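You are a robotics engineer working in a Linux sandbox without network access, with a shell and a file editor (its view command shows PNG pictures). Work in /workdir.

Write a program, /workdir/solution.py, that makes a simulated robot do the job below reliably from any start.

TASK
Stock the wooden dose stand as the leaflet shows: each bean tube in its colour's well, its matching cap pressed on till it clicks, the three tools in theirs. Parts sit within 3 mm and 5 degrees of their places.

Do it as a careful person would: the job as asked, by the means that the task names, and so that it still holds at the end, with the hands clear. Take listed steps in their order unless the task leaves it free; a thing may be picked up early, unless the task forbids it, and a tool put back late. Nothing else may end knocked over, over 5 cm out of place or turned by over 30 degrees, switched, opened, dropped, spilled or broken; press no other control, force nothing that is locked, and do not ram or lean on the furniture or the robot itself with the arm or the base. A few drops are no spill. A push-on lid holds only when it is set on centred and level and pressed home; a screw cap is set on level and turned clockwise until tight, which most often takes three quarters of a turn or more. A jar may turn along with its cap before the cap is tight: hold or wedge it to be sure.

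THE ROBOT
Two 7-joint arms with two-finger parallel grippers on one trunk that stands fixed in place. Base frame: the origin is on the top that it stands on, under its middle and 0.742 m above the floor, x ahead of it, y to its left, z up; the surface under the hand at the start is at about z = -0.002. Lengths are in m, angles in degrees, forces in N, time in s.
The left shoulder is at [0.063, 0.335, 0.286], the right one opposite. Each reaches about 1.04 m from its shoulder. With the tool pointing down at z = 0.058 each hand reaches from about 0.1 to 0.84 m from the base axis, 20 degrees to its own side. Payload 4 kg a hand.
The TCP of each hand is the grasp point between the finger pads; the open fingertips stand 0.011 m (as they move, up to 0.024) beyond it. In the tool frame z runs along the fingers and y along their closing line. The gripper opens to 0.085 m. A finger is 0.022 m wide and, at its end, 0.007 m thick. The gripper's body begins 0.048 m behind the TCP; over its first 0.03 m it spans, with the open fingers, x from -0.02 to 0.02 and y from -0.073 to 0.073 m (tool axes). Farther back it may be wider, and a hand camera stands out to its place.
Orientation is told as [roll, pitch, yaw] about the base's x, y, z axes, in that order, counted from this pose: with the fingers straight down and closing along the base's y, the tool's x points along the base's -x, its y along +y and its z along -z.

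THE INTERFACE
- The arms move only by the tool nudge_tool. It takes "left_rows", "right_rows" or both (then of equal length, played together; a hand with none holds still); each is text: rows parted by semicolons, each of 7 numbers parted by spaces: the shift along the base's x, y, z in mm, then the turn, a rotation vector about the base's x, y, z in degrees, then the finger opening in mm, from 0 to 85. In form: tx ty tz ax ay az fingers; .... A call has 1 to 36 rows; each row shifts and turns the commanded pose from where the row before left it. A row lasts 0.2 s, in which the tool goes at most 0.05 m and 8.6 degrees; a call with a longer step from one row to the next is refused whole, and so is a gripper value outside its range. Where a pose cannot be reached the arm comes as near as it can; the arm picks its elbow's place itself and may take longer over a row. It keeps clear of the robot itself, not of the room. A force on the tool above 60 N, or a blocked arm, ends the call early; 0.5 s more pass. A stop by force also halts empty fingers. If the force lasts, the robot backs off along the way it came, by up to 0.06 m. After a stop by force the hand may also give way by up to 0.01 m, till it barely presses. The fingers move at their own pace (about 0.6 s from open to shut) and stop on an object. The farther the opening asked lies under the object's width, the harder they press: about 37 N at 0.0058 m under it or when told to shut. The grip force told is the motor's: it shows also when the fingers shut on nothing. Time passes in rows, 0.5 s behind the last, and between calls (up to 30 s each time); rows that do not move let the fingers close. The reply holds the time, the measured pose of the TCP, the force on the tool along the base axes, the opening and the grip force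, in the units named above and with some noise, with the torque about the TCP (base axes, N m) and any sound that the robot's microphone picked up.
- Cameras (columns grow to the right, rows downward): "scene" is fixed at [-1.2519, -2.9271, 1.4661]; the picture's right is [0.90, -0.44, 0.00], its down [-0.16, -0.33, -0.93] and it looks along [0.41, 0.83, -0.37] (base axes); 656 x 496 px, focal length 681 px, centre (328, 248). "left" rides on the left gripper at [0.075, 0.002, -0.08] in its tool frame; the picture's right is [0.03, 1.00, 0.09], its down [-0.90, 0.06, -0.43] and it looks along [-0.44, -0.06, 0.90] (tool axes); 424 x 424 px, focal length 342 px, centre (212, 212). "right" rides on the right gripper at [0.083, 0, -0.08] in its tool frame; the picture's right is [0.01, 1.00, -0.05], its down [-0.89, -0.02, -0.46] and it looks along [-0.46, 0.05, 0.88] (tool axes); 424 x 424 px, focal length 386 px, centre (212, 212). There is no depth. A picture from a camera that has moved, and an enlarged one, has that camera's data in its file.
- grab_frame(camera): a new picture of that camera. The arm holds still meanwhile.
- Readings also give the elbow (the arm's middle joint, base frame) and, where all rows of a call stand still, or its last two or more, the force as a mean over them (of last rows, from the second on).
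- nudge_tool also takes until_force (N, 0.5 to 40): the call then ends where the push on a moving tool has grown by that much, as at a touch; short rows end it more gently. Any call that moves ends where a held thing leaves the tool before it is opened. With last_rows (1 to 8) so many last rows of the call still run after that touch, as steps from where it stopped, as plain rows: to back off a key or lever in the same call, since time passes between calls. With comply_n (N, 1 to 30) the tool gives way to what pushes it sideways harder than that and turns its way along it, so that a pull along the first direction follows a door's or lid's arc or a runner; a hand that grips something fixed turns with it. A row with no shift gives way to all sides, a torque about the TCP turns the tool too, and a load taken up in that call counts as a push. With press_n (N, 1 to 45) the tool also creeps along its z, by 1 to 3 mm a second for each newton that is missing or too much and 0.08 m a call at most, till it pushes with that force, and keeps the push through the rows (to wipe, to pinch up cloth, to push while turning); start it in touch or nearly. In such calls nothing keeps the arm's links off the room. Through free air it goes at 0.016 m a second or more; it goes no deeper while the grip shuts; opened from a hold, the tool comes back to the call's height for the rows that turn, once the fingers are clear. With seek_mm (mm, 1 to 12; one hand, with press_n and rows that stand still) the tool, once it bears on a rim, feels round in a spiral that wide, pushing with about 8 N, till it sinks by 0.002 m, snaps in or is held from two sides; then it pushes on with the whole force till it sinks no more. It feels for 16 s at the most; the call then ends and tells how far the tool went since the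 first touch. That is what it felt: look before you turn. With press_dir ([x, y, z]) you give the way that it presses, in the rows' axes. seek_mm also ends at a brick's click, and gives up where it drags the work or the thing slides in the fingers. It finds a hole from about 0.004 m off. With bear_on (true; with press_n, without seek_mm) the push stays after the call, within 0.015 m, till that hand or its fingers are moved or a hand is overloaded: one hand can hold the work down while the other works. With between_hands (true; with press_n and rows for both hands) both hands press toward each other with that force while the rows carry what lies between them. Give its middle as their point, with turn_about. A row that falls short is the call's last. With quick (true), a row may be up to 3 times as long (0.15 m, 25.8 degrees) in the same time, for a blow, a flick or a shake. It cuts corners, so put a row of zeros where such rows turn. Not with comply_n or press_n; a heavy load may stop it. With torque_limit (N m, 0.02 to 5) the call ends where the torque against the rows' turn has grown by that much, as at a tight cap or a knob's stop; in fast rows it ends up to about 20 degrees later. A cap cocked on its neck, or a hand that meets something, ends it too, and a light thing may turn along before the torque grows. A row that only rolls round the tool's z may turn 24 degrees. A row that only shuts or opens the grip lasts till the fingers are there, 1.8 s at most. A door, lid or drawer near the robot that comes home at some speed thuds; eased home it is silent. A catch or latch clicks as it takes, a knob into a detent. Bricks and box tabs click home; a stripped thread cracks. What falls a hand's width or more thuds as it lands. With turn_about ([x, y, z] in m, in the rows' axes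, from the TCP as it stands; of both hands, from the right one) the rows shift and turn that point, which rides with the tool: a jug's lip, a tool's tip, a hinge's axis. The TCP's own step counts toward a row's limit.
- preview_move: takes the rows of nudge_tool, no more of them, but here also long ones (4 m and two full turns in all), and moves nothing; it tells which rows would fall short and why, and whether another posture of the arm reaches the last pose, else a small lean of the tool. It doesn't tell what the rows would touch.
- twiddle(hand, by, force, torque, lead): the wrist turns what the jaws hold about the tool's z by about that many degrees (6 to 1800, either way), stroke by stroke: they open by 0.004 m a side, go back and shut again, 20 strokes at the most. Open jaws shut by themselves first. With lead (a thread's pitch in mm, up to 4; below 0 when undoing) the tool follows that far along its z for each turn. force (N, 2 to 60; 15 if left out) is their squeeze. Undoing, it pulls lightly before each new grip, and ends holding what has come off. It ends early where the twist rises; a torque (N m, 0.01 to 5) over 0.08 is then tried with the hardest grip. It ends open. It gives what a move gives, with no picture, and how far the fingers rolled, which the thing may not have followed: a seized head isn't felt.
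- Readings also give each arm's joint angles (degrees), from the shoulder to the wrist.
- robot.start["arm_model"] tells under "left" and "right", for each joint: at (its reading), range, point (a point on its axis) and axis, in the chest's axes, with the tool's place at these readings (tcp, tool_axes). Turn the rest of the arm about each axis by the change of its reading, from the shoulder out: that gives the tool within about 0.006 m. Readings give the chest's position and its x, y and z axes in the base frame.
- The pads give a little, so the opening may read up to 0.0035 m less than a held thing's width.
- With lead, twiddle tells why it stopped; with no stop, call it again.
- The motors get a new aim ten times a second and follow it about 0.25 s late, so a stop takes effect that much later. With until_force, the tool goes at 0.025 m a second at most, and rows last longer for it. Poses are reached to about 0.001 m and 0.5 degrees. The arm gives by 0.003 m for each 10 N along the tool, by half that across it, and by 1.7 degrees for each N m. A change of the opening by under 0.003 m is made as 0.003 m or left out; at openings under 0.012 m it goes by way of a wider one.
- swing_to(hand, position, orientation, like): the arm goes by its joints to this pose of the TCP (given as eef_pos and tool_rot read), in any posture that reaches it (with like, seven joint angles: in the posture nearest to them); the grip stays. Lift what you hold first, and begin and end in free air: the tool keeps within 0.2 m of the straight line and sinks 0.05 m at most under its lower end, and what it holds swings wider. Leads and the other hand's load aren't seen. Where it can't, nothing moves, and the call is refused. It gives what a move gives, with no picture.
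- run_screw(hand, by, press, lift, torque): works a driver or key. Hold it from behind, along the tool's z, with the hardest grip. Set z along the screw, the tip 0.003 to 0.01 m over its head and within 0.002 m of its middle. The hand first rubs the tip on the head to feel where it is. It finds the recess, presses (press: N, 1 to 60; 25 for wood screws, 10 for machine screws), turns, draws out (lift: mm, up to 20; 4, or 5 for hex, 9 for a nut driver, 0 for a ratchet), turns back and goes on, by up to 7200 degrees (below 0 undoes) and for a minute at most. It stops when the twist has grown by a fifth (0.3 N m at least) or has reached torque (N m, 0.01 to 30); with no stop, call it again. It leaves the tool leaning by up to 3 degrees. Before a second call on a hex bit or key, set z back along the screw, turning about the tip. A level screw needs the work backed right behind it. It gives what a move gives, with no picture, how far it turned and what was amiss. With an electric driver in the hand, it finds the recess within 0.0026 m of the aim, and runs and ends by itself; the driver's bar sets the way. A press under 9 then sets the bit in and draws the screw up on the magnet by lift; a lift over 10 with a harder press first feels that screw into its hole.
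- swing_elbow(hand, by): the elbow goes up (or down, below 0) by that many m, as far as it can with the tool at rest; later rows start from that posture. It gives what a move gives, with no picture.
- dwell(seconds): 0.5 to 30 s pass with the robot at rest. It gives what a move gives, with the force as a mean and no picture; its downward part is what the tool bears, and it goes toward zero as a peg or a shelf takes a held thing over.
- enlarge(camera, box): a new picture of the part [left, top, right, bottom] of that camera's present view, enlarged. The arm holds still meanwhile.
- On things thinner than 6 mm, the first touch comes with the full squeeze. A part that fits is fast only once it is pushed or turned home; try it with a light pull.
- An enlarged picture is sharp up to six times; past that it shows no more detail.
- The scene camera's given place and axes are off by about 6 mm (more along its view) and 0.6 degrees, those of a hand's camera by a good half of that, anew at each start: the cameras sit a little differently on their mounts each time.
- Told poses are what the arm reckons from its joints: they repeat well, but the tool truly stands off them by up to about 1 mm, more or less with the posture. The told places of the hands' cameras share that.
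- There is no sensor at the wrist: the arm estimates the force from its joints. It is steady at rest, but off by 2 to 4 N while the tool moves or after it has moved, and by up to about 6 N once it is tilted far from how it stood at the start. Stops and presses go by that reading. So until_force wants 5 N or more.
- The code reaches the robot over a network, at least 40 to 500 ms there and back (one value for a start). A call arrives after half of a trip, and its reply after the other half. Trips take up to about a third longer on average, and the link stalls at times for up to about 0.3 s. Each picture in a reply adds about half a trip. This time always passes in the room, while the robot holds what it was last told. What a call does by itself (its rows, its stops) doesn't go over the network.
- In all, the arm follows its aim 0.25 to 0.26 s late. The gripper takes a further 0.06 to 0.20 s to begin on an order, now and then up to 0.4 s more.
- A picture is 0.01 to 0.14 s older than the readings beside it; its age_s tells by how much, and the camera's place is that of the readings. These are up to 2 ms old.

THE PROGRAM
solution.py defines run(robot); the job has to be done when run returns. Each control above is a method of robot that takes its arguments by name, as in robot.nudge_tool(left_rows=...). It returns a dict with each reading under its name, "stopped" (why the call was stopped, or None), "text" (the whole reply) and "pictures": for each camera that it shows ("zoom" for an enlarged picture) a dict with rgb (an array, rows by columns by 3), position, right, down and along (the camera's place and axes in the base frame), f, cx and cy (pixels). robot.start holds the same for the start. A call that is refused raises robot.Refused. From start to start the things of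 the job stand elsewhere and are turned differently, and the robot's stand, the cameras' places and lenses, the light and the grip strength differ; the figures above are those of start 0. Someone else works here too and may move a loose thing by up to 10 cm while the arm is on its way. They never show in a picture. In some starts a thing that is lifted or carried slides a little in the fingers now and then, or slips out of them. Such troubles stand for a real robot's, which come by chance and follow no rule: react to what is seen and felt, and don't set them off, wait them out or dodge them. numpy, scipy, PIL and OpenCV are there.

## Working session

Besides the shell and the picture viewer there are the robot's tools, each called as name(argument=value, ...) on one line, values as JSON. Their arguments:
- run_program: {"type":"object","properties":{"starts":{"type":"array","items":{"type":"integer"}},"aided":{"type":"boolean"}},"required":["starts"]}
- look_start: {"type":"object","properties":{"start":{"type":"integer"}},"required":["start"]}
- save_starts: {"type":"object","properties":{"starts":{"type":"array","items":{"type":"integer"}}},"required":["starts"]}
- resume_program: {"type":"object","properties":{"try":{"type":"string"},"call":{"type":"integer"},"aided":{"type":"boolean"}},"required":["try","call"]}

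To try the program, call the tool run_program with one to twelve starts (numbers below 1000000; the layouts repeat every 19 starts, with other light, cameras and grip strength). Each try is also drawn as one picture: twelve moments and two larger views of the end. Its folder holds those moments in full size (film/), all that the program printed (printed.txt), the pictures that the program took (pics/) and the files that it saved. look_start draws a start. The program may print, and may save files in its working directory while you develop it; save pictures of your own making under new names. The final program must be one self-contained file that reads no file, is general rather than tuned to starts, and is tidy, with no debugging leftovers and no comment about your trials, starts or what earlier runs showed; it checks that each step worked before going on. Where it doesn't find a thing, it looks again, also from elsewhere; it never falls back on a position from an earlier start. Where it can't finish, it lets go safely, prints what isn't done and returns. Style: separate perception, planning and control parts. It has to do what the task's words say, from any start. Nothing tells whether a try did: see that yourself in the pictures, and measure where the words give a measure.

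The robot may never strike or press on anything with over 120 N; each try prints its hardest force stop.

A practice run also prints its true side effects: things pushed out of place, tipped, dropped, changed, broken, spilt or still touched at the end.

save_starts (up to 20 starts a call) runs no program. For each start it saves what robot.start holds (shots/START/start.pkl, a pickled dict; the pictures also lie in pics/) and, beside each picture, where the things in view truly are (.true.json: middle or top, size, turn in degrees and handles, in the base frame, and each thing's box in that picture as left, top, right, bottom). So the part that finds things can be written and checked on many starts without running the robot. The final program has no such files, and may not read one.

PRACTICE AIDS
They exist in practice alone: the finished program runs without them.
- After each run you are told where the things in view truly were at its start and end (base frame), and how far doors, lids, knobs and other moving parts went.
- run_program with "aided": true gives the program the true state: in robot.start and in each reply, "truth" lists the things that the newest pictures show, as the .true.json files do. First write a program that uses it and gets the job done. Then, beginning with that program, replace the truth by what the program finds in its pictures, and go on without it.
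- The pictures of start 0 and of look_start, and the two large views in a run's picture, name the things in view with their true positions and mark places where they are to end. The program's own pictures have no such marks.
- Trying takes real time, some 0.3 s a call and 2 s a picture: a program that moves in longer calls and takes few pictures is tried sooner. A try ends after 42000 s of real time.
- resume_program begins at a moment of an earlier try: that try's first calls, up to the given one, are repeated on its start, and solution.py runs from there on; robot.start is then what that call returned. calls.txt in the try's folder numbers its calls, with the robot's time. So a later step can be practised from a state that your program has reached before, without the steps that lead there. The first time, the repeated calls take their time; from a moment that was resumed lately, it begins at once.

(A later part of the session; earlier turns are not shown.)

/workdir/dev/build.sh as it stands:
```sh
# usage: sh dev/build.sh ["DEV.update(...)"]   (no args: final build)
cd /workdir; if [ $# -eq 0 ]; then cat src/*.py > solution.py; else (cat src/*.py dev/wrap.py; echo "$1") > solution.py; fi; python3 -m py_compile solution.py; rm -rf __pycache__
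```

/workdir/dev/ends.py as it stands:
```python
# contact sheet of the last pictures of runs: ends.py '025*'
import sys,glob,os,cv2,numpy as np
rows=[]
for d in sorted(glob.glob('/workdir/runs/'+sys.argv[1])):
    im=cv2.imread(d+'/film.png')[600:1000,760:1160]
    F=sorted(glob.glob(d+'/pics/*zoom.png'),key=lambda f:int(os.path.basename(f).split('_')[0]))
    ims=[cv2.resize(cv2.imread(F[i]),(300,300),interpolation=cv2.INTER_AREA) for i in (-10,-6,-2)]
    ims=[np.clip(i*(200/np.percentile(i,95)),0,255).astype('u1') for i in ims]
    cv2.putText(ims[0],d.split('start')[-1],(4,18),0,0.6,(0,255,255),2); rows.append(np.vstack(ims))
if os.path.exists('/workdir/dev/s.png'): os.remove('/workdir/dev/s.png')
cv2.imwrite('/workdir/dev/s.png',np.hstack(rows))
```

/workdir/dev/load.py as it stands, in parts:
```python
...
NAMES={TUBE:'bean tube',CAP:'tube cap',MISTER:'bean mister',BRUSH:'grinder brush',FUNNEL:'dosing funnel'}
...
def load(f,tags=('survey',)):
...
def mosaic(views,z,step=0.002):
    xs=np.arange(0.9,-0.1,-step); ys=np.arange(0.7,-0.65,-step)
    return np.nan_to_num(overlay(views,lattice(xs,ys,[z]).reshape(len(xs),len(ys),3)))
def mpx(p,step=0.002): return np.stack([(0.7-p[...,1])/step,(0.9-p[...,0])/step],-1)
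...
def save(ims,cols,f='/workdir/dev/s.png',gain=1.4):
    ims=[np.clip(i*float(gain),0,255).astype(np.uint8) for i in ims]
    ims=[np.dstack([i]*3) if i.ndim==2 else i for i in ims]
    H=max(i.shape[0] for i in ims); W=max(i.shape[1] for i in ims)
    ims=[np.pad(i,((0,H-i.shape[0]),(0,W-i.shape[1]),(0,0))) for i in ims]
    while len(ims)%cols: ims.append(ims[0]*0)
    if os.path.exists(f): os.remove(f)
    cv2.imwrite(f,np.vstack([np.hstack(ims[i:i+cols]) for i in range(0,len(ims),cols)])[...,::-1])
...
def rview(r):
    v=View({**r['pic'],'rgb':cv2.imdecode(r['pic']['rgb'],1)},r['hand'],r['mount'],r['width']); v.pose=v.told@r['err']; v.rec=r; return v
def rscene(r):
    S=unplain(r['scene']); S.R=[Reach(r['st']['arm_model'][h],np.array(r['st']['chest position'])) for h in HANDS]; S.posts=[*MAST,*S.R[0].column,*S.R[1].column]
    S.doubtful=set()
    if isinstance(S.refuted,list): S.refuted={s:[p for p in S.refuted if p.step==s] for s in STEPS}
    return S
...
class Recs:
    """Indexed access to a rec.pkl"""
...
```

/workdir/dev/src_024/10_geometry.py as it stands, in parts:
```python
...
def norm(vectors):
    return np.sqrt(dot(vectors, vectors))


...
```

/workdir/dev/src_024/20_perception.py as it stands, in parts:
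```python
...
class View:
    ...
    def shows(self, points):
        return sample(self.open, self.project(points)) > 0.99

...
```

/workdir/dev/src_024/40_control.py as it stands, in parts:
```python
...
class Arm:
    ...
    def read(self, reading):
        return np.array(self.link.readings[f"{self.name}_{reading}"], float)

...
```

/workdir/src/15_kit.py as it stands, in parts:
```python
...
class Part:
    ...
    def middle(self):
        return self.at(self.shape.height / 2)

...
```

```bash
cd /workdir && sed -n 80,140p dev/load.py; cat > /tmp/t.py <<'E'
exec(open('/workdir/dev/load.py').read())
for n in ('026_130','026_116'):
    R=Recs(n)
    S=rscene(R,R[-1]) if 0 else None
    print(n,len(R))
E
cat dev/show.py
```

```text
    S=pickle.load(open(f'/workdir/dev/cache/{name}.pkl','rb'))
    S.parts={(SH[k[0].name],k[1]):replace(p,shape=SH[k[0].name]) for k,p in S.parts.items()}; S.refuted={s:[] for s in STEPS}; S.doubtful=set()
    return S
def planner_of(S,i,*but):
    return Planner(S.R[i],[*S.obstacles(*but),*S.R[1-i].body(S.R[1-i].pose(S.R[1-i].station(-16,.30,.65,180,40)))],S.floor)
def unplain(o):
    if isinstance(o,tuple) and o and isinstance(o[0],str) and o[0][:1]=='@':
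        if o[0]=='@shape': return SH[o[1]]
        if o[0]=='@cloud': return Cloud(o[1].astype(float),o[2])
        x=object.__new__(globals()[o[1]]); vars(x).update(unplain(o[2])); return x
    if isinstance(o,dict): return {unplain(k):unplain(v) for k,v in o.items()}
    if isinstance(o,(list,tuple,set)): return type(o)(unplain(v) for v in o)
    return o
def recs(name):
    f=open(name if '/' in name else glob.glob(f'/workdir/runs/{name}/rec.pkl')[0],'rb'); st=pickle.load(f); R=[]
    while 1:
        try: R.append(pickle.load(f)); R[-1]['st']=st
        except Exception: return R
def rview(r):
    v=View({**r['pic'],'rgb':cv2.imdecode(r['pic']['rgb'],1)},r['hand'],r['mount'],r['width']); v.pose=v.told@r['err']; v.rec=r; return v
def rscene(r):
    S=unplain(r['scene']); S.R=[Reach(r['st']['arm_model'][h],np.array(r['st']['chest position'])) for h in HANDS]; S.posts=[*MAST,*S.R[0].column,*S.R[1].column]
    S.doubtful=set()
    if isinstance(S.refuted,list): S.refuted={s:[p for p in S.refuted if p.step==s] for s in STEPS}
    return S
def rtrue(r,p):
    c=[t for t in r['truth'] if t['name']==NAMES[p.shape]]
    return min(c,key=lambda t:norm(np.array(t['centre'])-p.middle)) if c else None
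class Recs:
    """Indexed access to a rec.pkl"""
    def __init__(s,name):
        p=glob.glob(f"/workdir/runs/{name.replace('_','*start')}/rec.pkl")[0]; s.f=open(p,'rb'); s.st=pickle.load(s.f)
        if not os.path.exists(p+'.idx'):
            I=[]
            while 1:
                o=s.f.tell()
                try: r=pickle.load(s.f)
                except Exception: break
                I.append((o,r['tag'],r['step']))
            pickle.dump(I,open(p+'.idx','wb'))
        s.I=pickle.load(open(p+'.idx','rb'))
    def __len__(s): return len(s.I)
    def __getitem__(s,n):
        if isinstance(n,slice): return [s[i] for i in range(*n.indices(len(s)))]
        s.f.seek(s.I[n][0]); r=pickle.load(s.f); r['st']=s.st; return r
exec(open('/workdir/dev/load.py').read())
# show.py cols size run:n ...   green = believed before the look, red = truth (same axis)
ims=[]; C={}
for a in sys.argv[3:]:
    f,n=a.split(':'); full=n.endswith('f'); r=C.setdefault(f,None) or Recs(f); C[f]=r; r=r[int(n.strip('f'))]; v=rview(r); S=rscene(r); st=unplain(r['step'])
    p=unplain(r['load']).moved(r['pose']) if r['load'] else S.parts.get(st) or replace(S.stand.seat(*st),foot=S.last_places[st])
    t=rtrue(r,p); q=[replace(p,foot=p.foot+t['centre']-p.middle)] if t and norm(t['centre']-p.middle)>0.002 else []
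    im=cv2.resize(v.rgb,(int(sys.argv[2]),)*2) if full else crop(v,p,int(sys.argv[2]),half=0.75*np.ptp(v.project(part_hull(p).centres),axis=0).max(),others=q)
    cv2.putText(im,a,(4,16),0,0.55,(255,255,0),1); ims.append(im)
save(ims,int(sys.argv[1]),gain=1.3)
```

```bash
cd /workdir && cat > /tmp/t.py <<'E'
exec(open('/workdir/dev/load.py').read())
ims=[]
for n in ('026_130','026_116'):
    R=Recs(n); S=rscene(R[len(R)-1]); V=[rview(r) for r in R[:22]]
    for v in V: v.pose=v.told@R[23 if R[23]['hand']==v.hand else 22]['err'] if v.hand=='left' else v.pose
    T={}
    for v in V:
        for t in v.rec['truth']:
            if t['name'] in NAMES.values(): T[t['name'],tuple(np.round(t['centre'],2))]=t
    print(n,len(T))
    for k in sorted(T): 
        c=np.array(T[k]['centre']); s=min(S.parts,key=lambda s:norm(S.parts[s].middle-c)); d=norm(S.parts[s].middle-c)
        if d>0.004: print('unmatched truth',k,d,[i for i,v in enumerate(V) if v.shows(c)])
    print({f'{s[0].name}{s[1]}':p.middle.round(3).tolist() for s,p in S.parts.items()})
    m=mosaic(V[:14],S.floor+0.01,0.0018)
    for s,p in S.parts.items(): cv2.putText(m,f'{s[0].name[0]}{s[1]}',tuple((mpx(p.middle,0.0018)+8).astype(int)),0,0.4,(255,255,0),1)
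    ims.append(m)
save(ims,2)
E
python3 /tmp/t.py
```

```text
026_130 16
{'tube0': [0.422, 0.023, 0.047], 'tube1': [0.152, 0.179, 0.047], 'tube2': [0.559, 0.19, 0.047], 'tube3': [0.212, 0.36, 0.047], 'tube4': [0.425, 0.129, 0.046], 'cap0': [0.211, -0.22, 0.003], 'cap1': [0.265, -0.309, 0.003], 'cap2': [0.141, -0.251, 0.003], 'cap3': [0.165, -0.043, 0.003], 'cap4': [0.374, -0.371, 0.003], 'tube5': [0.078, 0.251, 0.047], 'cap5': [0.402, -0.178, 0.003], 'tube6': [0.267, 0.362, 0.047], 'cap6': [0.167, 0.04, 0.003], 'brush8': [0.499, 0.202, 0.055], 'mister7': [0.39, 0.261, 0.042], 'funnel9': [0.592, 0.308, 0.019]}
026_116 17
{'tube0': [0.431, 0.123, 0.045], 'tube1': [0.052, 0.086, 0.046], 'tube2': [0.153, 0.092, 0.046], 'tube3': [0.121, 0.227, 0.046], 'tube4': [0.505, 0.299, 0.045], 'cap0': [0.399, -0.094, 0.002], 'cap1': [0.378, -0.232, 0.002], 'cap2': [0.102, -0.201, 0.001], 'cap3': [0.14, -0.074, 0.002], 'cap4': [0.313, -0.293, 0.001], 'tube5': [0.387, 0.338, 0.045], 'cap5': [0.092, 0.055, 0.002], 'tube6': [0.569, 0.214, 0.045], 'cap6': [0.21, -0.423, 0.001], 'brush8': [0.442, 0.218, 0.054], 'mister7': [0.328, 0.267, 0.041], 'funnel9': [0.17, 0.313, 0.018]}
```

View /workdir/dev/s.png

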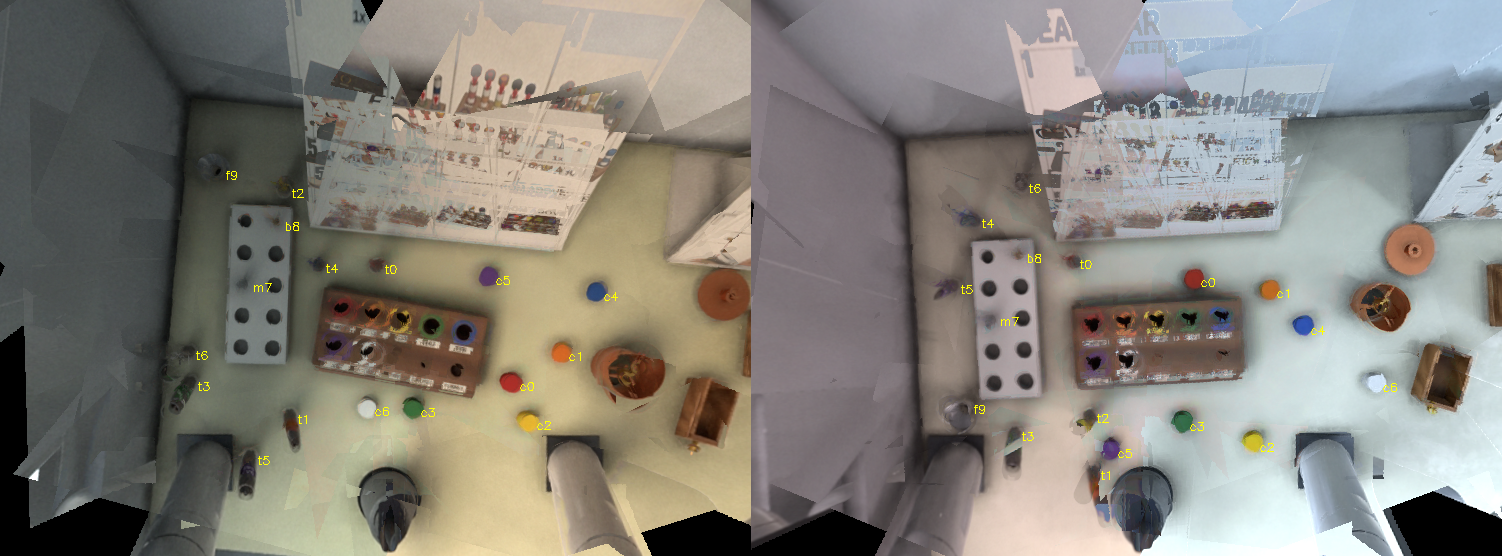

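```bash
cd /workdir; rm -rf runs/026*/pics runs/026*/rec.pkl; sh dev/build.sh; awk 'length>100' solution.py | wc -l; grep -n "truth\|open(\|pickle\|DEV" solution.py; wc -l solution.py; cp -r src dev/src_027; sed -n 1,60p solution.py; df -h /workdir | tail -1
```

```text
0
2299 solution.py
"""Stock the dose stand with its bean tubes, their caps and the three tools.

The file has five parts: geometry and the shapes of the kit, perception, planning, control, and
the job that ties them together. Lengths are in metres and angles in radians; poses are 4 x 4
matrices in the base frame, and most functions take stacks of them.
"""
import itertools
import re
from contextlib import contextmanager
from dataclasses import dataclass, replace
from functools import cached_property, lru_cache

import cv2
import numpy as np
from scipy import ndimage
from scipy.spatial import cKDTree
from scipy.spatial.transform import Rotation

# ==================================================================================================
# Geometry
# ==================================================================================================

MM = 0.001
DEG = np.pi / 180
UP = np.array([0.0, 0.0, 1.0])
FINGERS_DOWN = np.diag([-1.0, 1.0, -1.0])
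HANDS = ("left", "right")


def norm(vectors):
    return np.sqrt(dot(vectors, vectors))


def dot(first, second):
    return np.einsum("...i,...i->...", first, second)


def largest(vectors):
    return np.maximum(np.maximum(vectors[..., 0], vectors[..., 1]), vectors[..., 2])


def unit(vectors):
    return vectors / np.maximum(norm(vectors), 1e-9)[..., None]


def wrap(angle):
    return (angle + np.pi) % (2 * np.pi) - np.pi


def heading(angle):
    """The level unit vector at this angle from the base's x."""
    return np.stack([np.cos(angle), np.sin(angle), np.zeros_like(angle)], axis=-1)


def bearing(vectors):
    return np.arctan2(vectors[..., 1], vectors[..., 0])


def angle_between(first, second):
    return np.arccos(np.clip(dot(unit(first), unit(second)), -1, 1))
/dev/vda        252G  6.6G   75G   9% /
```

```bash
cd /workdir && cat src/40_control.py
```

```text
# ==================================================================================================
# Control
# ==================================================================================================

MAX_ROWS = 36
TOUCH_FORCE = 7
CLICK_FORCE = 50


class Setback(Exception):
    """An action did not work out; the job looks again and tries anew."""


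class Link:
    """The robot with its latest readings."""

    def __init__(self, robot):
        self.robot = robot
        self.readings = robot.start
        self.heard_click = False

    def call(self, control, **arguments):
        try:
            reply = getattr(self.robot, control)(**arguments)
        except self.robot.Refused as refusal:
            raise Setback(f"{control} was refused: {refusal}") from refusal
        if "time_s" in reply:
            self.readings = reply
        self.heard_click |= bool(re.search(r"heard:.*(snap|click)", reply["text"]))
        return reply


class Arm:
    """Moves one arm and its fingers, and takes pictures with its camera."""

    def __init__(self, link, name):
        self.link = link
        self.name = name
        start = link.robot.start
        self.reach = Reach(start["arm_model"][name], np.array(start["chest position"]))
        self.mount = np.linalg.inv(self.pose) @ camera_pose(start["pictures"][name])
        self.camera_error = frame()
        self.aim = self.pose
        self.opening = FULL_OPENING
        self.load = None

    def read(self, reading):
        return np.array(self.link.readings[f"{self.name}_{reading}"], float)

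    @property
    def pose(self):
        rotation = Rotation.from_euler("xyz", self.read("tool_rot"), degrees=True).as_matrix()
        return frame(rotation @ FINGERS_DOWN, self.read("eef_pos"))

    @property
    def width(self):
        return float(np.clip(self.read("width"), 0, FULL_OPENING))

    @property
    def coordinates(self):
        roll = np.pi - self.reach.senses[6] * self.read("joint angles")[6] * DEG
        return self.reach.coordinates(self.aim, roll)

    def look(self):
        self.rest()
        height, width = self.link.robot.start["pictures"][self.name]["rgb"].shape[:2]
        reply = self.link.call("enlarge", camera=self.name, box=[0, 0, width, height])
        view = View(reply["pictures"]["zoom"], self.name, self.mount, self.width)
        view.pose = view.told @ self.camera_error
        return view

    def rows(self, poses):
        steps = [[*(end[:3, 3] - start[:3, 3]) / MM, *rotation_between(start, end) / DEG,
                  self.opening / MM] for start, end in zip([self.aim, *poses], poses)]
        return ";".join(" ".join(f"{value:.4f}" for value in step) for step in steps)

    def follow(self, poses, **options):
        """Goes through poses a row apart; True if a touch that was asked for ends it early."""
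        for first in range(0, len(poses), MAX_ROWS):
            batch = poses[first:first + MAX_ROWS]
            rows = {f"{self.name}_rows": self.rows(batch)}
            reply = self.link.call("nudge_tool", **rows, **options)
            stop = reply["stopped"] or ("out of reach" if "out of reach" in reply["text"] else "")
            self.aim = self.pose if stop else batch[-1]
            if "left the tool" in stop:
                self.link.call("dwell", seconds=1)
            if self.load and self.width < 5 * MM:
                self.load = None
                raise Setback("it slipped out of the fingers")
            if stop and ("as was asked" in stop or "seek_mm" in options):
                return True
            if stop:
                raise Setback(stop)
        return False

    def rest(self, rows=1):
        """Lets the arm settle; later moves count from where it then truly is."""
        self.follow([self.aim] * rows)
        self.aim = self.pose

    def set_fingers(self, opening):
        self.opening = opening
        self.rest(2)

    def slide(self, goal, step=0.02, **options):
        """Goes straight to a pose nearby."""
        shift, turn = goal[:3, 3] - self.aim[:3, 3], rotation_between(self.aim, goal)
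        rows = max(int(np.ceil(max(norm(shift) / step, norm(turn) / ROW_TURN))), 1)
        shares = np.linspace(0, 1, rows + 1)[1:, None]
        rotations = Rotation.from_rotvec(shares * turn).as_matrix() @ self.aim[:3, :3]
        return self.follow(frame(rotations, self.aim[:3, 3] + shares * shift), **options)

    def rise(self, height):
        self.slide(shifted(self.aim, height * UP))

    def feel(self, goal, step=2 * MM):
        """Goes slowly toward a pose; True if it touches something on the way."""
        return self.slide(goal, step, until_force=TOUCH_FORCE)

    def land(self, gate, depth):
        """Comes down through a pose as exactly as the arm can, and on by this depth; True as soon
        as it touches something."""
        if self.feel(gate, 5 * MM):
            return True
        for _ in range(4):
            self.rest()
            if norm(self.pose[:2, 3] - gate[:2, 3]) < 0.2 * MM:
                break
            self.slide(gate)
        return self.feel(shifted(gate, -depth * UP))

    def seek(self):
        """Lets the load, which bears on a rim, feel round for the hole."""
        self.follow([self.aim] * 2, press_n=TOUCH_FORCE + 1, seek_mm=3, press_dir=[0, 0, -1])
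        self.aim = self.pose

    def press_till_click(self):
        for _ in range(16):
            if self.link.heard_click or self.read("contact_force")[2] > CLICK_FORCE:
                break
            self.rise(-2 * MM)

    def travel(self, corners):
        """Goes along a polygon in the arm's coordinates with the elbow up, gently with a load."""
        poses, least = self.reach.sweep(corners, 0.6 if self.load else 1.0), 0
        while True:
            count = max(self.reach.steady_count(self.read("joint angles") * DEG, poses), least)
            self.follow(poses[:count])
            poses, least = poses[count:], 1
            if not len(poses):
                break
            self.raise_elbow()

    def raise_elbow(self):
        joints = self.reach.joint_angles(self.aim) / DEG
        angles = Rotation.from_matrix(self.aim[:3, :3] @ FINGERS_DOWN).as_euler("xyz", degrees=True)
        self.link.call("swing_to", hand=self.name, position=self.aim[:3, 3].tolist(),
                       orientation=angles.tolist(), like=joints.tolist())
        self.aim = self.pose
```

run_program(starts=[140,144,145,146,147,148])

```text
start 140: the program ran to its end; ended at 1212 s after 870 calls; force stops 0; side effects: none; picture: runs/027_start140/film.png
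truly, at the start (base frame, m): bean tube middle [0.091, 0.119, 0.047], turned 157.0 degrees; bean tube middle [0.592, 0.257, 0.047], turned -53.0 degrees; bean tube middle [0.47, 0.017, 0.047], turned 9.0 degrees; bean tube middle [0.473, 0.185, 0.047], turned -23.0 degrees; bean tube middle [0.327, 0.397, 0.047], turned 159.0 degrees; bean tube middle [0.187, 0.146, 0.047], turned -52.0 degrees; bean mister middle [0.402, 0.333, 0.042], turned -142.0 degrees; grinder brush middle [0.507, 0.271, 0.056], turned -144.0 degrees; dosing funnel middle [0.66, 0.36, 0.02], turned 30.0 degrees; tube cap middle [0.449, -0.208, 0.004], turned 149.0 degrees; tube cap middle [0.339, -0.257, 0.004], turned 180.0 degrees; tube cap middle [0.514, -0.269, 0.004], turned 2.0 degrees; tube cap middle [0.241, -0.194, 0.004], turned -23.0 degrees; tube cap middle [0.304, -0.189, 0.004], turned 61.0 degrees; tube cap middle [0.272, -0.241, 0.004], turned -69.0 degrees; tube holder middle [0.4, 0.306, 0.007], turned -94.0 degrees
truly, at the end (base frame, m): bean tube middle [0.399, 0.129, 0.059], turned -151.0 degrees; bean tube middle [0.4, 0.073, 0.059], turned -47.0 degrees; bean tube middle [0.401, 0.017, 0.059], turned 7.0 degrees; bean tube middle [0.402, -0.038, 0.059], turned -89.0 degrees; bean tube middle [0.403, -0.094, 0.059], turned -62.0 degrees; bean tube middle [0.334, 0.127, 0.059], turned -152.0 degrees; bean tube middle [0.336, 0.071, 0.059], turned -142.0 degrees; bean mister middle [0.337, 0.016, 0.051], turned -126.0 degrees; grinder brush middle [0.338, -0.04, 0.064], turned -168.0 degrees; dosing funnel middle [0.339, -0.096, 0.044], turned -72.0 degrees; tube cap middle [0.399, 0.129, 0.109], turned -169.0 degrees; tube cap middle [0.4, 0.073, 0.109], turned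 -108.0 degrees; tube cap middle [0.401, 0.017, 0.109], turned 9.0 degrees; tube cap middle [0.402, -0.038, 0.109], turned -77.0 degrees; tube cap middle [0.403, -0.094, 0.109], turned -32.0 degrees; tube cap middle [0.335, 0.127, 0.11], turned 121.0 degrees
The stand is stocked.

start 144: the program ran to its end; ended at 1085 s after 858 calls; force stops 0; side effects: none; picture: runs/027_start144/film.png
truly, at the start (base frame, m): bean tube middle [0.111, 0.234, 0.045], turned -77.0 degrees; bean tube middle [0.195, 0.062, 0.045], turned 158.0 degrees; bean tube middle [0.501, 0.383, 0.045], turned 117.0 degrees; bean tube middle [0.637, 0.352, 0.045], turned 123.0 degrees; bean tube middle [0.13, 0.076, 0.045], turned -88.0 degrees; bean tube middle [0.234, 0.344, 0.045], turned 36.0 degrees; bean mister middle [0.424, 0.31, 0.04], turned -90.0 degrees; grinder brush middle [0.52, 0.231, 0.054], turned -7.0 degrees; dosing funnel middle [0.447, 0.096, 0.018], turned -46.0 degrees; tube cap middle [0.036, -0.211, 0.001], turned 10.0 degrees; tube cap middle [0.166, 0.013, 0.001], turned -70.0 degrees; tube cap middle [0.343, -0.187, 0.001], turned -46.0 degrees; tube cap middle [0.42, -0.218, 0.001], turned -87.0 degrees; tube cap middle [0.174, -0.051, 0.001], turned -20.0 degrees; tube holder middle [0.418, 0.283, 0.005], turned -103.0 degrees; dose stand middle [0.318, 0.058, 0.014], turned -96.0 degrees
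truly, at the end (base frame, m): bean tube middle [0.368, 0.166, 0.058], turned -53.0 degrees; bean tube middle [0.363, 0.109, 0.058], turned 92.0 degrees; bean tube middle [0.357, 0.053, 0.058], turned 74.0 degrees; bean tube middle [0.352, -0.002, 0.058], turned -56.0 degrees; bean tube middle [0.346, -0.059, 0.058], turned 81.0 degrees; bean tube middle [0.304, 0.172, 0.058], turned -149.0 degrees; bean tube middle [0.298, 0.116, 0.058], turned -18.0 degrees; bean mister middle [0.292, 0.06, 0.049], turned 175.0 degrees; grinder brush middle [0.286, 0.004, 0.063], turned -49.0 degrees; dosing funnel middle [0.281, -0.053, 0.042], turned -46.0 degrees; tube cap middle [0.368, 0.166, 0.108], turned 136.0 degrees; tube cap middle [0.363, 0.109, 0.108], turned -51.0 degrees; tube cap middle [0.357, 0.053, 0.108], turned -69.0 degrees; tube cap middle [0.352, -0.002, 0.108], turned 145.0 degrees; tube cap middle [0.346, -0.059, 0.108], turned -178.0 degrees; tube cap middle [0.304, 0.172, 0.108], turned -93.0 degrees
The stand is stocked.

start 145: the program ran to its end; ended at 1133 s after 863 calls; force stops 0; side effects: none; picture: runs/027_start145/film.png
truly, at the start (base frame, m): bean tube middle [0.347, 0.308, 0.041], turned -1.0 degrees; bean tube middle [0.044, 0.076, 0.041], turned -154.0 degrees; bean tube middle [0.391, 0.094, 0.041], turned 177.0 degrees; bean tube middle [0.149, 0.168, 0.041], turned -121.0 degrees; bean tube middle [0.412, 0.02, 0.041], turned -42.0 degrees; bean tube middle [0.137, 0.271, 0.041], turned 56.0 degrees; bean tube middle [0.153, 0.083, 0.041], turned -95.0 degrees; bean mister middle [0.362, 0.209, 0.037], turned 152.0 degrees; grinder brush middle [0.461, 0.147, 0.05], turned 23.0 degrees; dosing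 funnel middle [0.576, 0.165, 0.016], turned 42.0 degrees; tube cap middle [0.091, -0.115, 0.0], turned 86.0 degrees; tube cap middle [0.176, -0.3, 0.0], turned 178.0 degrees; tube cap middle [0.352, -0.242, 0.0], turned -121.0 degrees; tube cap middle [0.131, -0.274, 0.0], turned 3.0 degrees; tube cap middle [0.276, -0.3, 0.0], turned 121.0 degrees; tube cap middle [0.321, -0.354, 0.0], turned -47.0 degrees
truly, at the end (base frame, m): bean tube middle [0.305, 0.058, 0.053], turned -37.0 degrees; bean tube middle [0.302, 0.005, 0.053], turned -177.0 degrees; bean tube middle [0.299, -0.048, 0.053], turned -165.0 degrees; bean tube middle [0.297, -0.101, 0.053], turned -115.0 degrees; bean tube middle [0.294, -0.154, 0.053], turned -36.0 degrees; bean tube middle [0.243, 0.061, 0.053], turned -64.0 degrees; bean tube middle [0.241, 0.008, 0.053], turned -95.0 degrees; bean mister middle [0.238, -0.045, 0.046], turned 75.0 degrees; grinder brush middle [0.235, -0.097, 0.058], turned -14.0 degrees; dosing funnel middle [0.233, -0.151, 0.039], turned -12.0 degrees; tube cap middle [0.305, 0.058, 0.1], turned 86.0 degrees; tube cap middle [0.302, 0.005, 0.1], turned 94.0 degrees; tube cap middle [0.299, -0.048, 0.1], turned -121.0 degrees; tube cap middle [0.297, -0.101, 0.1], turned -105.0 degrees; tube cap middle [0.294, -0.154, 0.1], turned 75.0 degrees; tube cap middle [0.243, 0.061, 0.1], turned -149.0 degrees
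The stand is stocked.

start 146: the program ran to its end; ended at 1258 s after 856 calls; force stops 0; side effects: none; picture: runs/027_start146/film.png
truly, at the start (base frame, m): bean tube middle [0.135, -0.016, 0.047], turned -59.0 degrees; bean tube middle [0.166, 0.098, 0.047], turned -24.0 degrees; bean tube middle [0.332, 0.163, 0.047], turned -76.0 degrees; bean tube middle [0.05, 0.153, 0.047], turned 95.0 degrees; bean tube middle [0.448, 0.158, 0.047], turned -84.0 degrees; bean tube middle [0.174, 0.221, 0.047], turned 137.0 degrees; bean tube middle [0.471, 0.373, 0.047], turned -45.0 degrees; bean mister middle [0.368, 0.274, 0.043], turned -155.0 degrees; grinder brush middle [0.473, 0.219, 0.056], turned -59.0 degrees; dosing funnel middle [0.515, 0.282, 0.021], turned -137.0 degrees; tube cap middle [0.427, -0.035, 0.006], turned -120.0 degrees; tube cap middle [0.134, -0.217, 0.006], turned -156.0 degrees; tube cap middle [0.275, -0.281, 0.006], turned 69.0 degrees; tube cap middle [0.497, -0.326, 0.006], turned 163.0 degrees; tube cap middle [0.317, -0.246, 0.006], turned -19.0 degrees; tube cap middle [0.435, -0.279, 0.006], turned -180.0 degrees
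truly, at the end (base frame, m): bean tube middle [0.347, 0.092, 0.06], turned -23.0 degrees; bean tube middle [0.346, 0.037, 0.06], turned -72.0 degrees; bean tube middle [0.345, -0.017, 0.06], turned -118.0 degrees; bean tube middle [0.344, -0.071, 0.06], turned 89.0 degrees; bean tube middle [0.342, -0.125, 0.06], turned -91.0 degrees; bean tube middle [0.284, 0.093, 0.06], turned 123.0 degrees; bean tube middle [0.283, 0.039, 0.06], turned 158.0 degrees; bean mister middle [0.282, -0.016, 0.052], turned 120.0 degrees; grinder brush middle [0.281, -0.07, 0.065], turned -93.0 degrees; dosing funnel middle [0.279, -0.124, 0.045], turned -143.0 degrees; tube cap middle [0.347, 0.092, 0.108], turned -78.0 degrees; tube cap middle [0.346, 0.037, 0.108], turned -110.0 degrees; tube cap middle [0.345, -0.017, 0.108], turned 141.0 degrees; tube cap middle [0.344, -0.071, 0.108], turned 151.0 degrees; tube cap middle [0.342, -0.125, 0.108], turned 17.0 degrees; tube cap middle [0.284, 0.093, 0.108], turned -159.0 degrees
The stand is stocked.

start 147: the program ran to its end; ended at 1322 s after 1001 calls; force stops 0; side effects: none; picture: runs/027_start147/film.png
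truly, at the start (base frame, m): bean tube middle [0.531, 0.31, 0.049], turned 111.0 degrees; bean tube middle [0.247, 0.021, 0.049], turned 74.0 degrees; bean tube middle [0.245, 0.278, 0.049], turned -70.0 degrees; bean tube middle [0.472, 0.335, 0.049], turned -146.0 degrees; bean tube middle [0.269, 0.097, 0.049], turned -172.0 degrees; bean tube middle [0.509, 0.119, 0.049], turned 19.0 degrees; bean mister middle [0.447, 0.252, 0.045], turned -14.0 degrees; grinder brush middle [0.551, 0.188, 0.058], turned 161.0 degrees; dosing funnel middle [0.495, 0.051, 0.022], turned -164.0 degrees; tube cap middle [0.292, -0.29, 0.006], turned 142.0 degrees; tube cap middle [0.474, -0.125, 0.006], turned 89.0 degrees; tube cap middle [0.404, -0.3, 0.006], turned -138.0 degrees; tube cap middle [0.122, -0.094, 0.006], turned 130.0 degrees; tube cap middle [0.292, -0.23, 0.006], turned 107.0 degrees; tube holder middle [0.444, 0.225, 0.01], turned -96.0 degrees; dose stand middle [0.37, -0.041, 0.019], turned -93.0 degrees
truly, at the end (base frame, m): bean tube middle [0.414, 0.067, 0.062], turned 75.0 degrees; bean tube middle [0.412, 0.012, 0.062], turned 80.0 degrees; bean tube middle [0.409, -0.043, 0.062], turned 118.0 degrees; bean tube middle [0.406, -0.099, 0.062], turned -143.0 degrees; bean tube middle [0.404, -0.154, 0.062], turned -139.0 degrees; bean tube middle [0.35, 0.072, 0.062], turned 86.0 degrees; bean tube middle [0.348, 0.016, 0.062], turned 24.0 degrees; bean mister middle [0.345, -0.04, 0.053], turned 172.0 degrees; grinder brush middle [0.342, -0.096, 0.067], turned -10.0 degrees; dosing funnel middle [0.339, -0.151, 0.047], turned -176.0 degrees; tube cap middle [0.414, 0.067, 0.111], turned 161.0 degrees; tube cap middle [0.412, 0.012, 0.111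], turned 149.0 degrees; tube cap middle [0.409, -0.043, 0.111], turned -102.0 degrees; tube cap middle [0.406, -0.099, 0.111], turned -125.0 degrees; tube cap middle [0.404, -0.154, 0.111], turned 14.0 degrees; tube cap middle [0.35, 0.072, 0.111], turned 88.0 degrees
The stand is stocked.

start 148: the program ran to its end; ended at 1318 s after 979 calls; force stops 0; side effects: none; picture: runs/027_start148/film.png
truly, at the start (base frame, m): bean tube middle [0.383, 0.38, 0.05], turned 92.0 degrees; bean tube middle [0.391, 0.18, 0.05], turned -95.0 degrees; bean tube middle [0.1, 0.084, 0.05], turned 120.0 degrees; bean tube middle [0.173, 0.174, 0.05], turned -115.0 degrees; bean tube middle [0.164, 0.23, 0.05], turned -86.0 degrees; bean mister middle [0.351, 0.312, 0.045], turned 51.0 degrees; grinder brush middle [0.457, 0.26, 0.058], turned 64.0 degrees; dosing funnel middle [0.366, 0.029, 0.024], turned 177.0 degrees; tube cap middle [0.368, -0.034, 0.008], turned -47.0 degrees; tube cap middle [0.261, -0.242, 0.008], turned -121.0 degrees; tube cap middle [0.321, -0.304, 0.008], turned -66.0 degrees; tube cap middle [0.359, -0.198, 0.008], turned -135.0 degrees; tube cap middle [0.147, -0.289, 0.008], turned -125.0 degrees; leaflet middle [0.54, -0.02, 0.138], turned -91.0 degrees; tube holder middle [0.351, 0.286, 0.011], turned -89.0 degrees; dose stand middle [0.256, -0.015, 0.02], turned -89.0 degrees
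truly, at the end (base frame, m): bean tube middle [0.293, 0.094, 0.062], turned 98.0 degrees; bean tube middle [0.293, 0.039, 0.062], turned -101.0 degrees; bean tube middle [0.294, -0.015, 0.062], turned 173.0 degrees; bean tube middle [0.295, -0.069, 0.062], turned -107.0 degrees; bean tube middle [0.295, -0.122, 0.062], turned 169.0 degrees; bean tube middle [0.231, 0.093, 0.062], turned 12.0 degrees; bean tube middle [0.231, 0.038, 0.062], turned -146.0 degrees; bean mister middle [0.231, -0.015, 0.054], turned 10.0 degrees; grinder brush middle [0.233, -0.069, 0.067], turned -123.0 degrees; dosing funnel middle [0.233, -0.123, 0.047], turned -170.0 degrees; tube cap middle [0.293, 0.094, 0.11], turned -95.0 degrees; tube cap middle [0.293, 0.039, 0.11], turned -59.0 degrees; tube cap middle [0.294, -0.015, 0.11], turned -163.0 degrees; tube cap middle [0.295, -0.069, 0.11], turned 175.0 degrees; tube cap middle [0.295, -0.122, 0.11], turned -144.0 degrees; tube cap middle [0.231, 0.093, 0.11], turned -99.0 degrees
The stand is stocked.
```

```bash
cd /workdir; sed -i 's/for i in (-10,-6,-2)/for i in (-4,-3,-1)/; s/(300,300)/(330,330)/' dev/ends.py; python3 dev/ends.py '027*'
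```

```text
(no output)
```

View /workdir/dev/s.png

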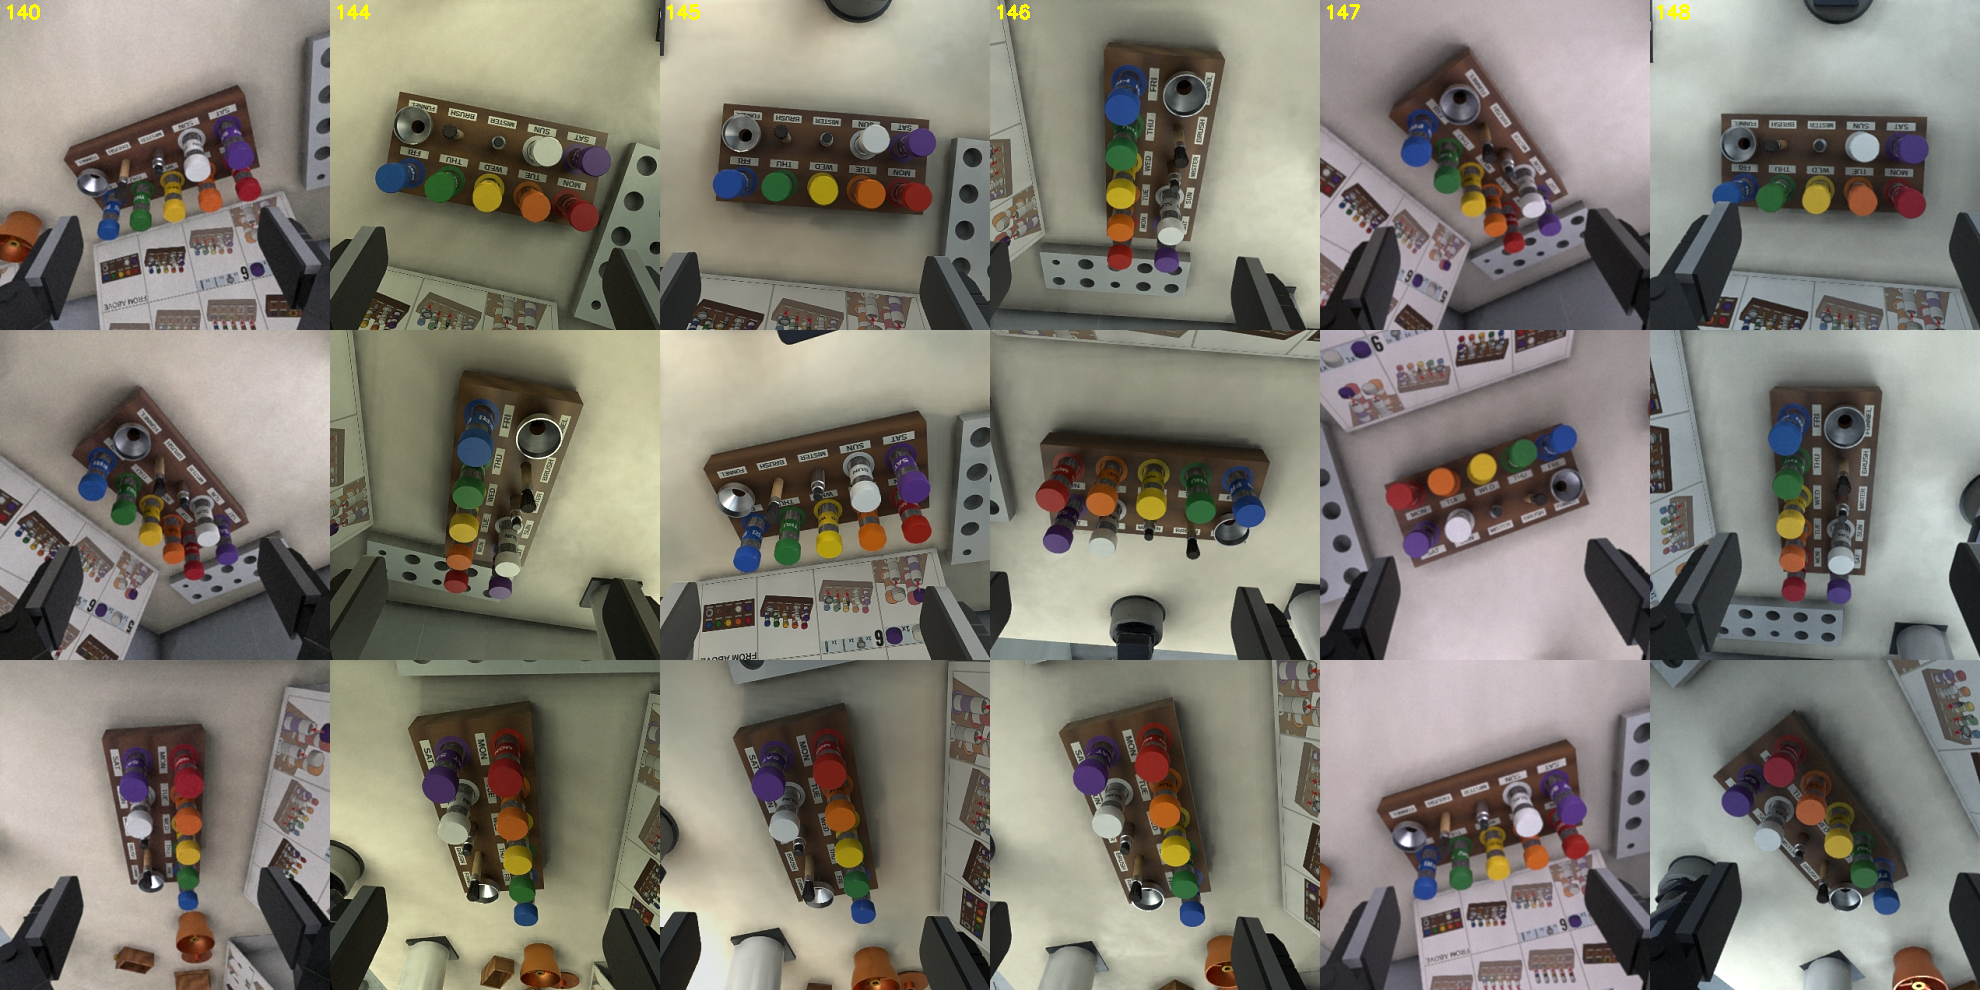

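View /workdir/runs/027_start148/film.png

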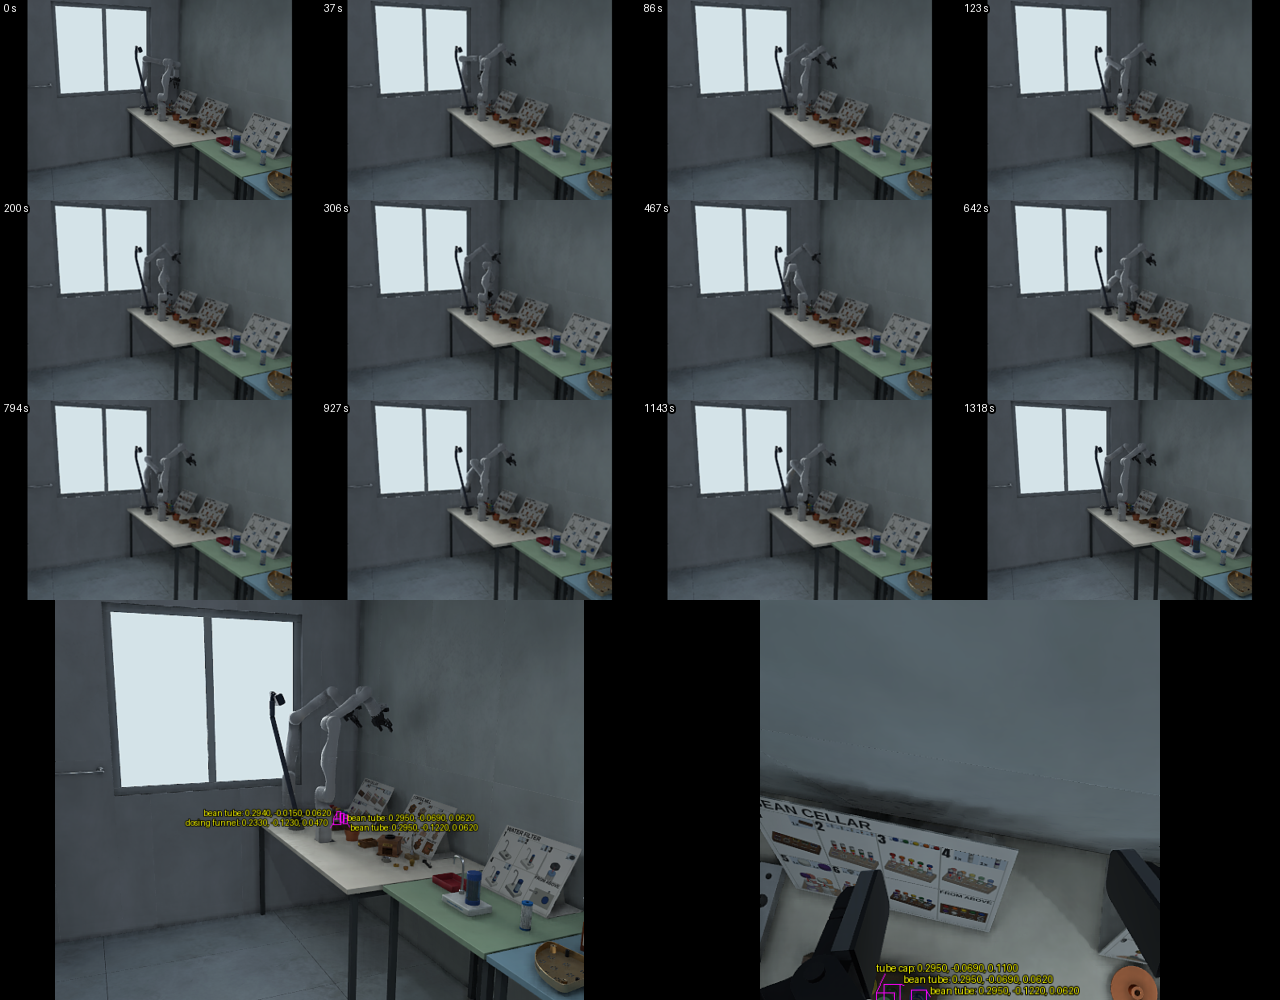

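```bash
cd /workdir && rm -rf runs/027*/pics; ls runs/027_start140; head -5 runs/027_start140/calls.txt; grep -c -i "snap" runs/027*/calls.txt
```

```text
calls.txt
film
film.png
printed.txt
solution.py
1 1.8 s nudge_tool
2 5.1 s nudge_tool
3 6.7 s nudge_tool
4 8.9 s swing_to
5 10.0 s nudge_tool
runs/027_start140/calls.txt:0
runs/027_start144/calls.txt:0
runs/027_start145/calls.txt:0
runs/027_start146/calls.txt:0
runs/027_start147/calls.txt:0
runs/027_start148/calls.txt:0
```

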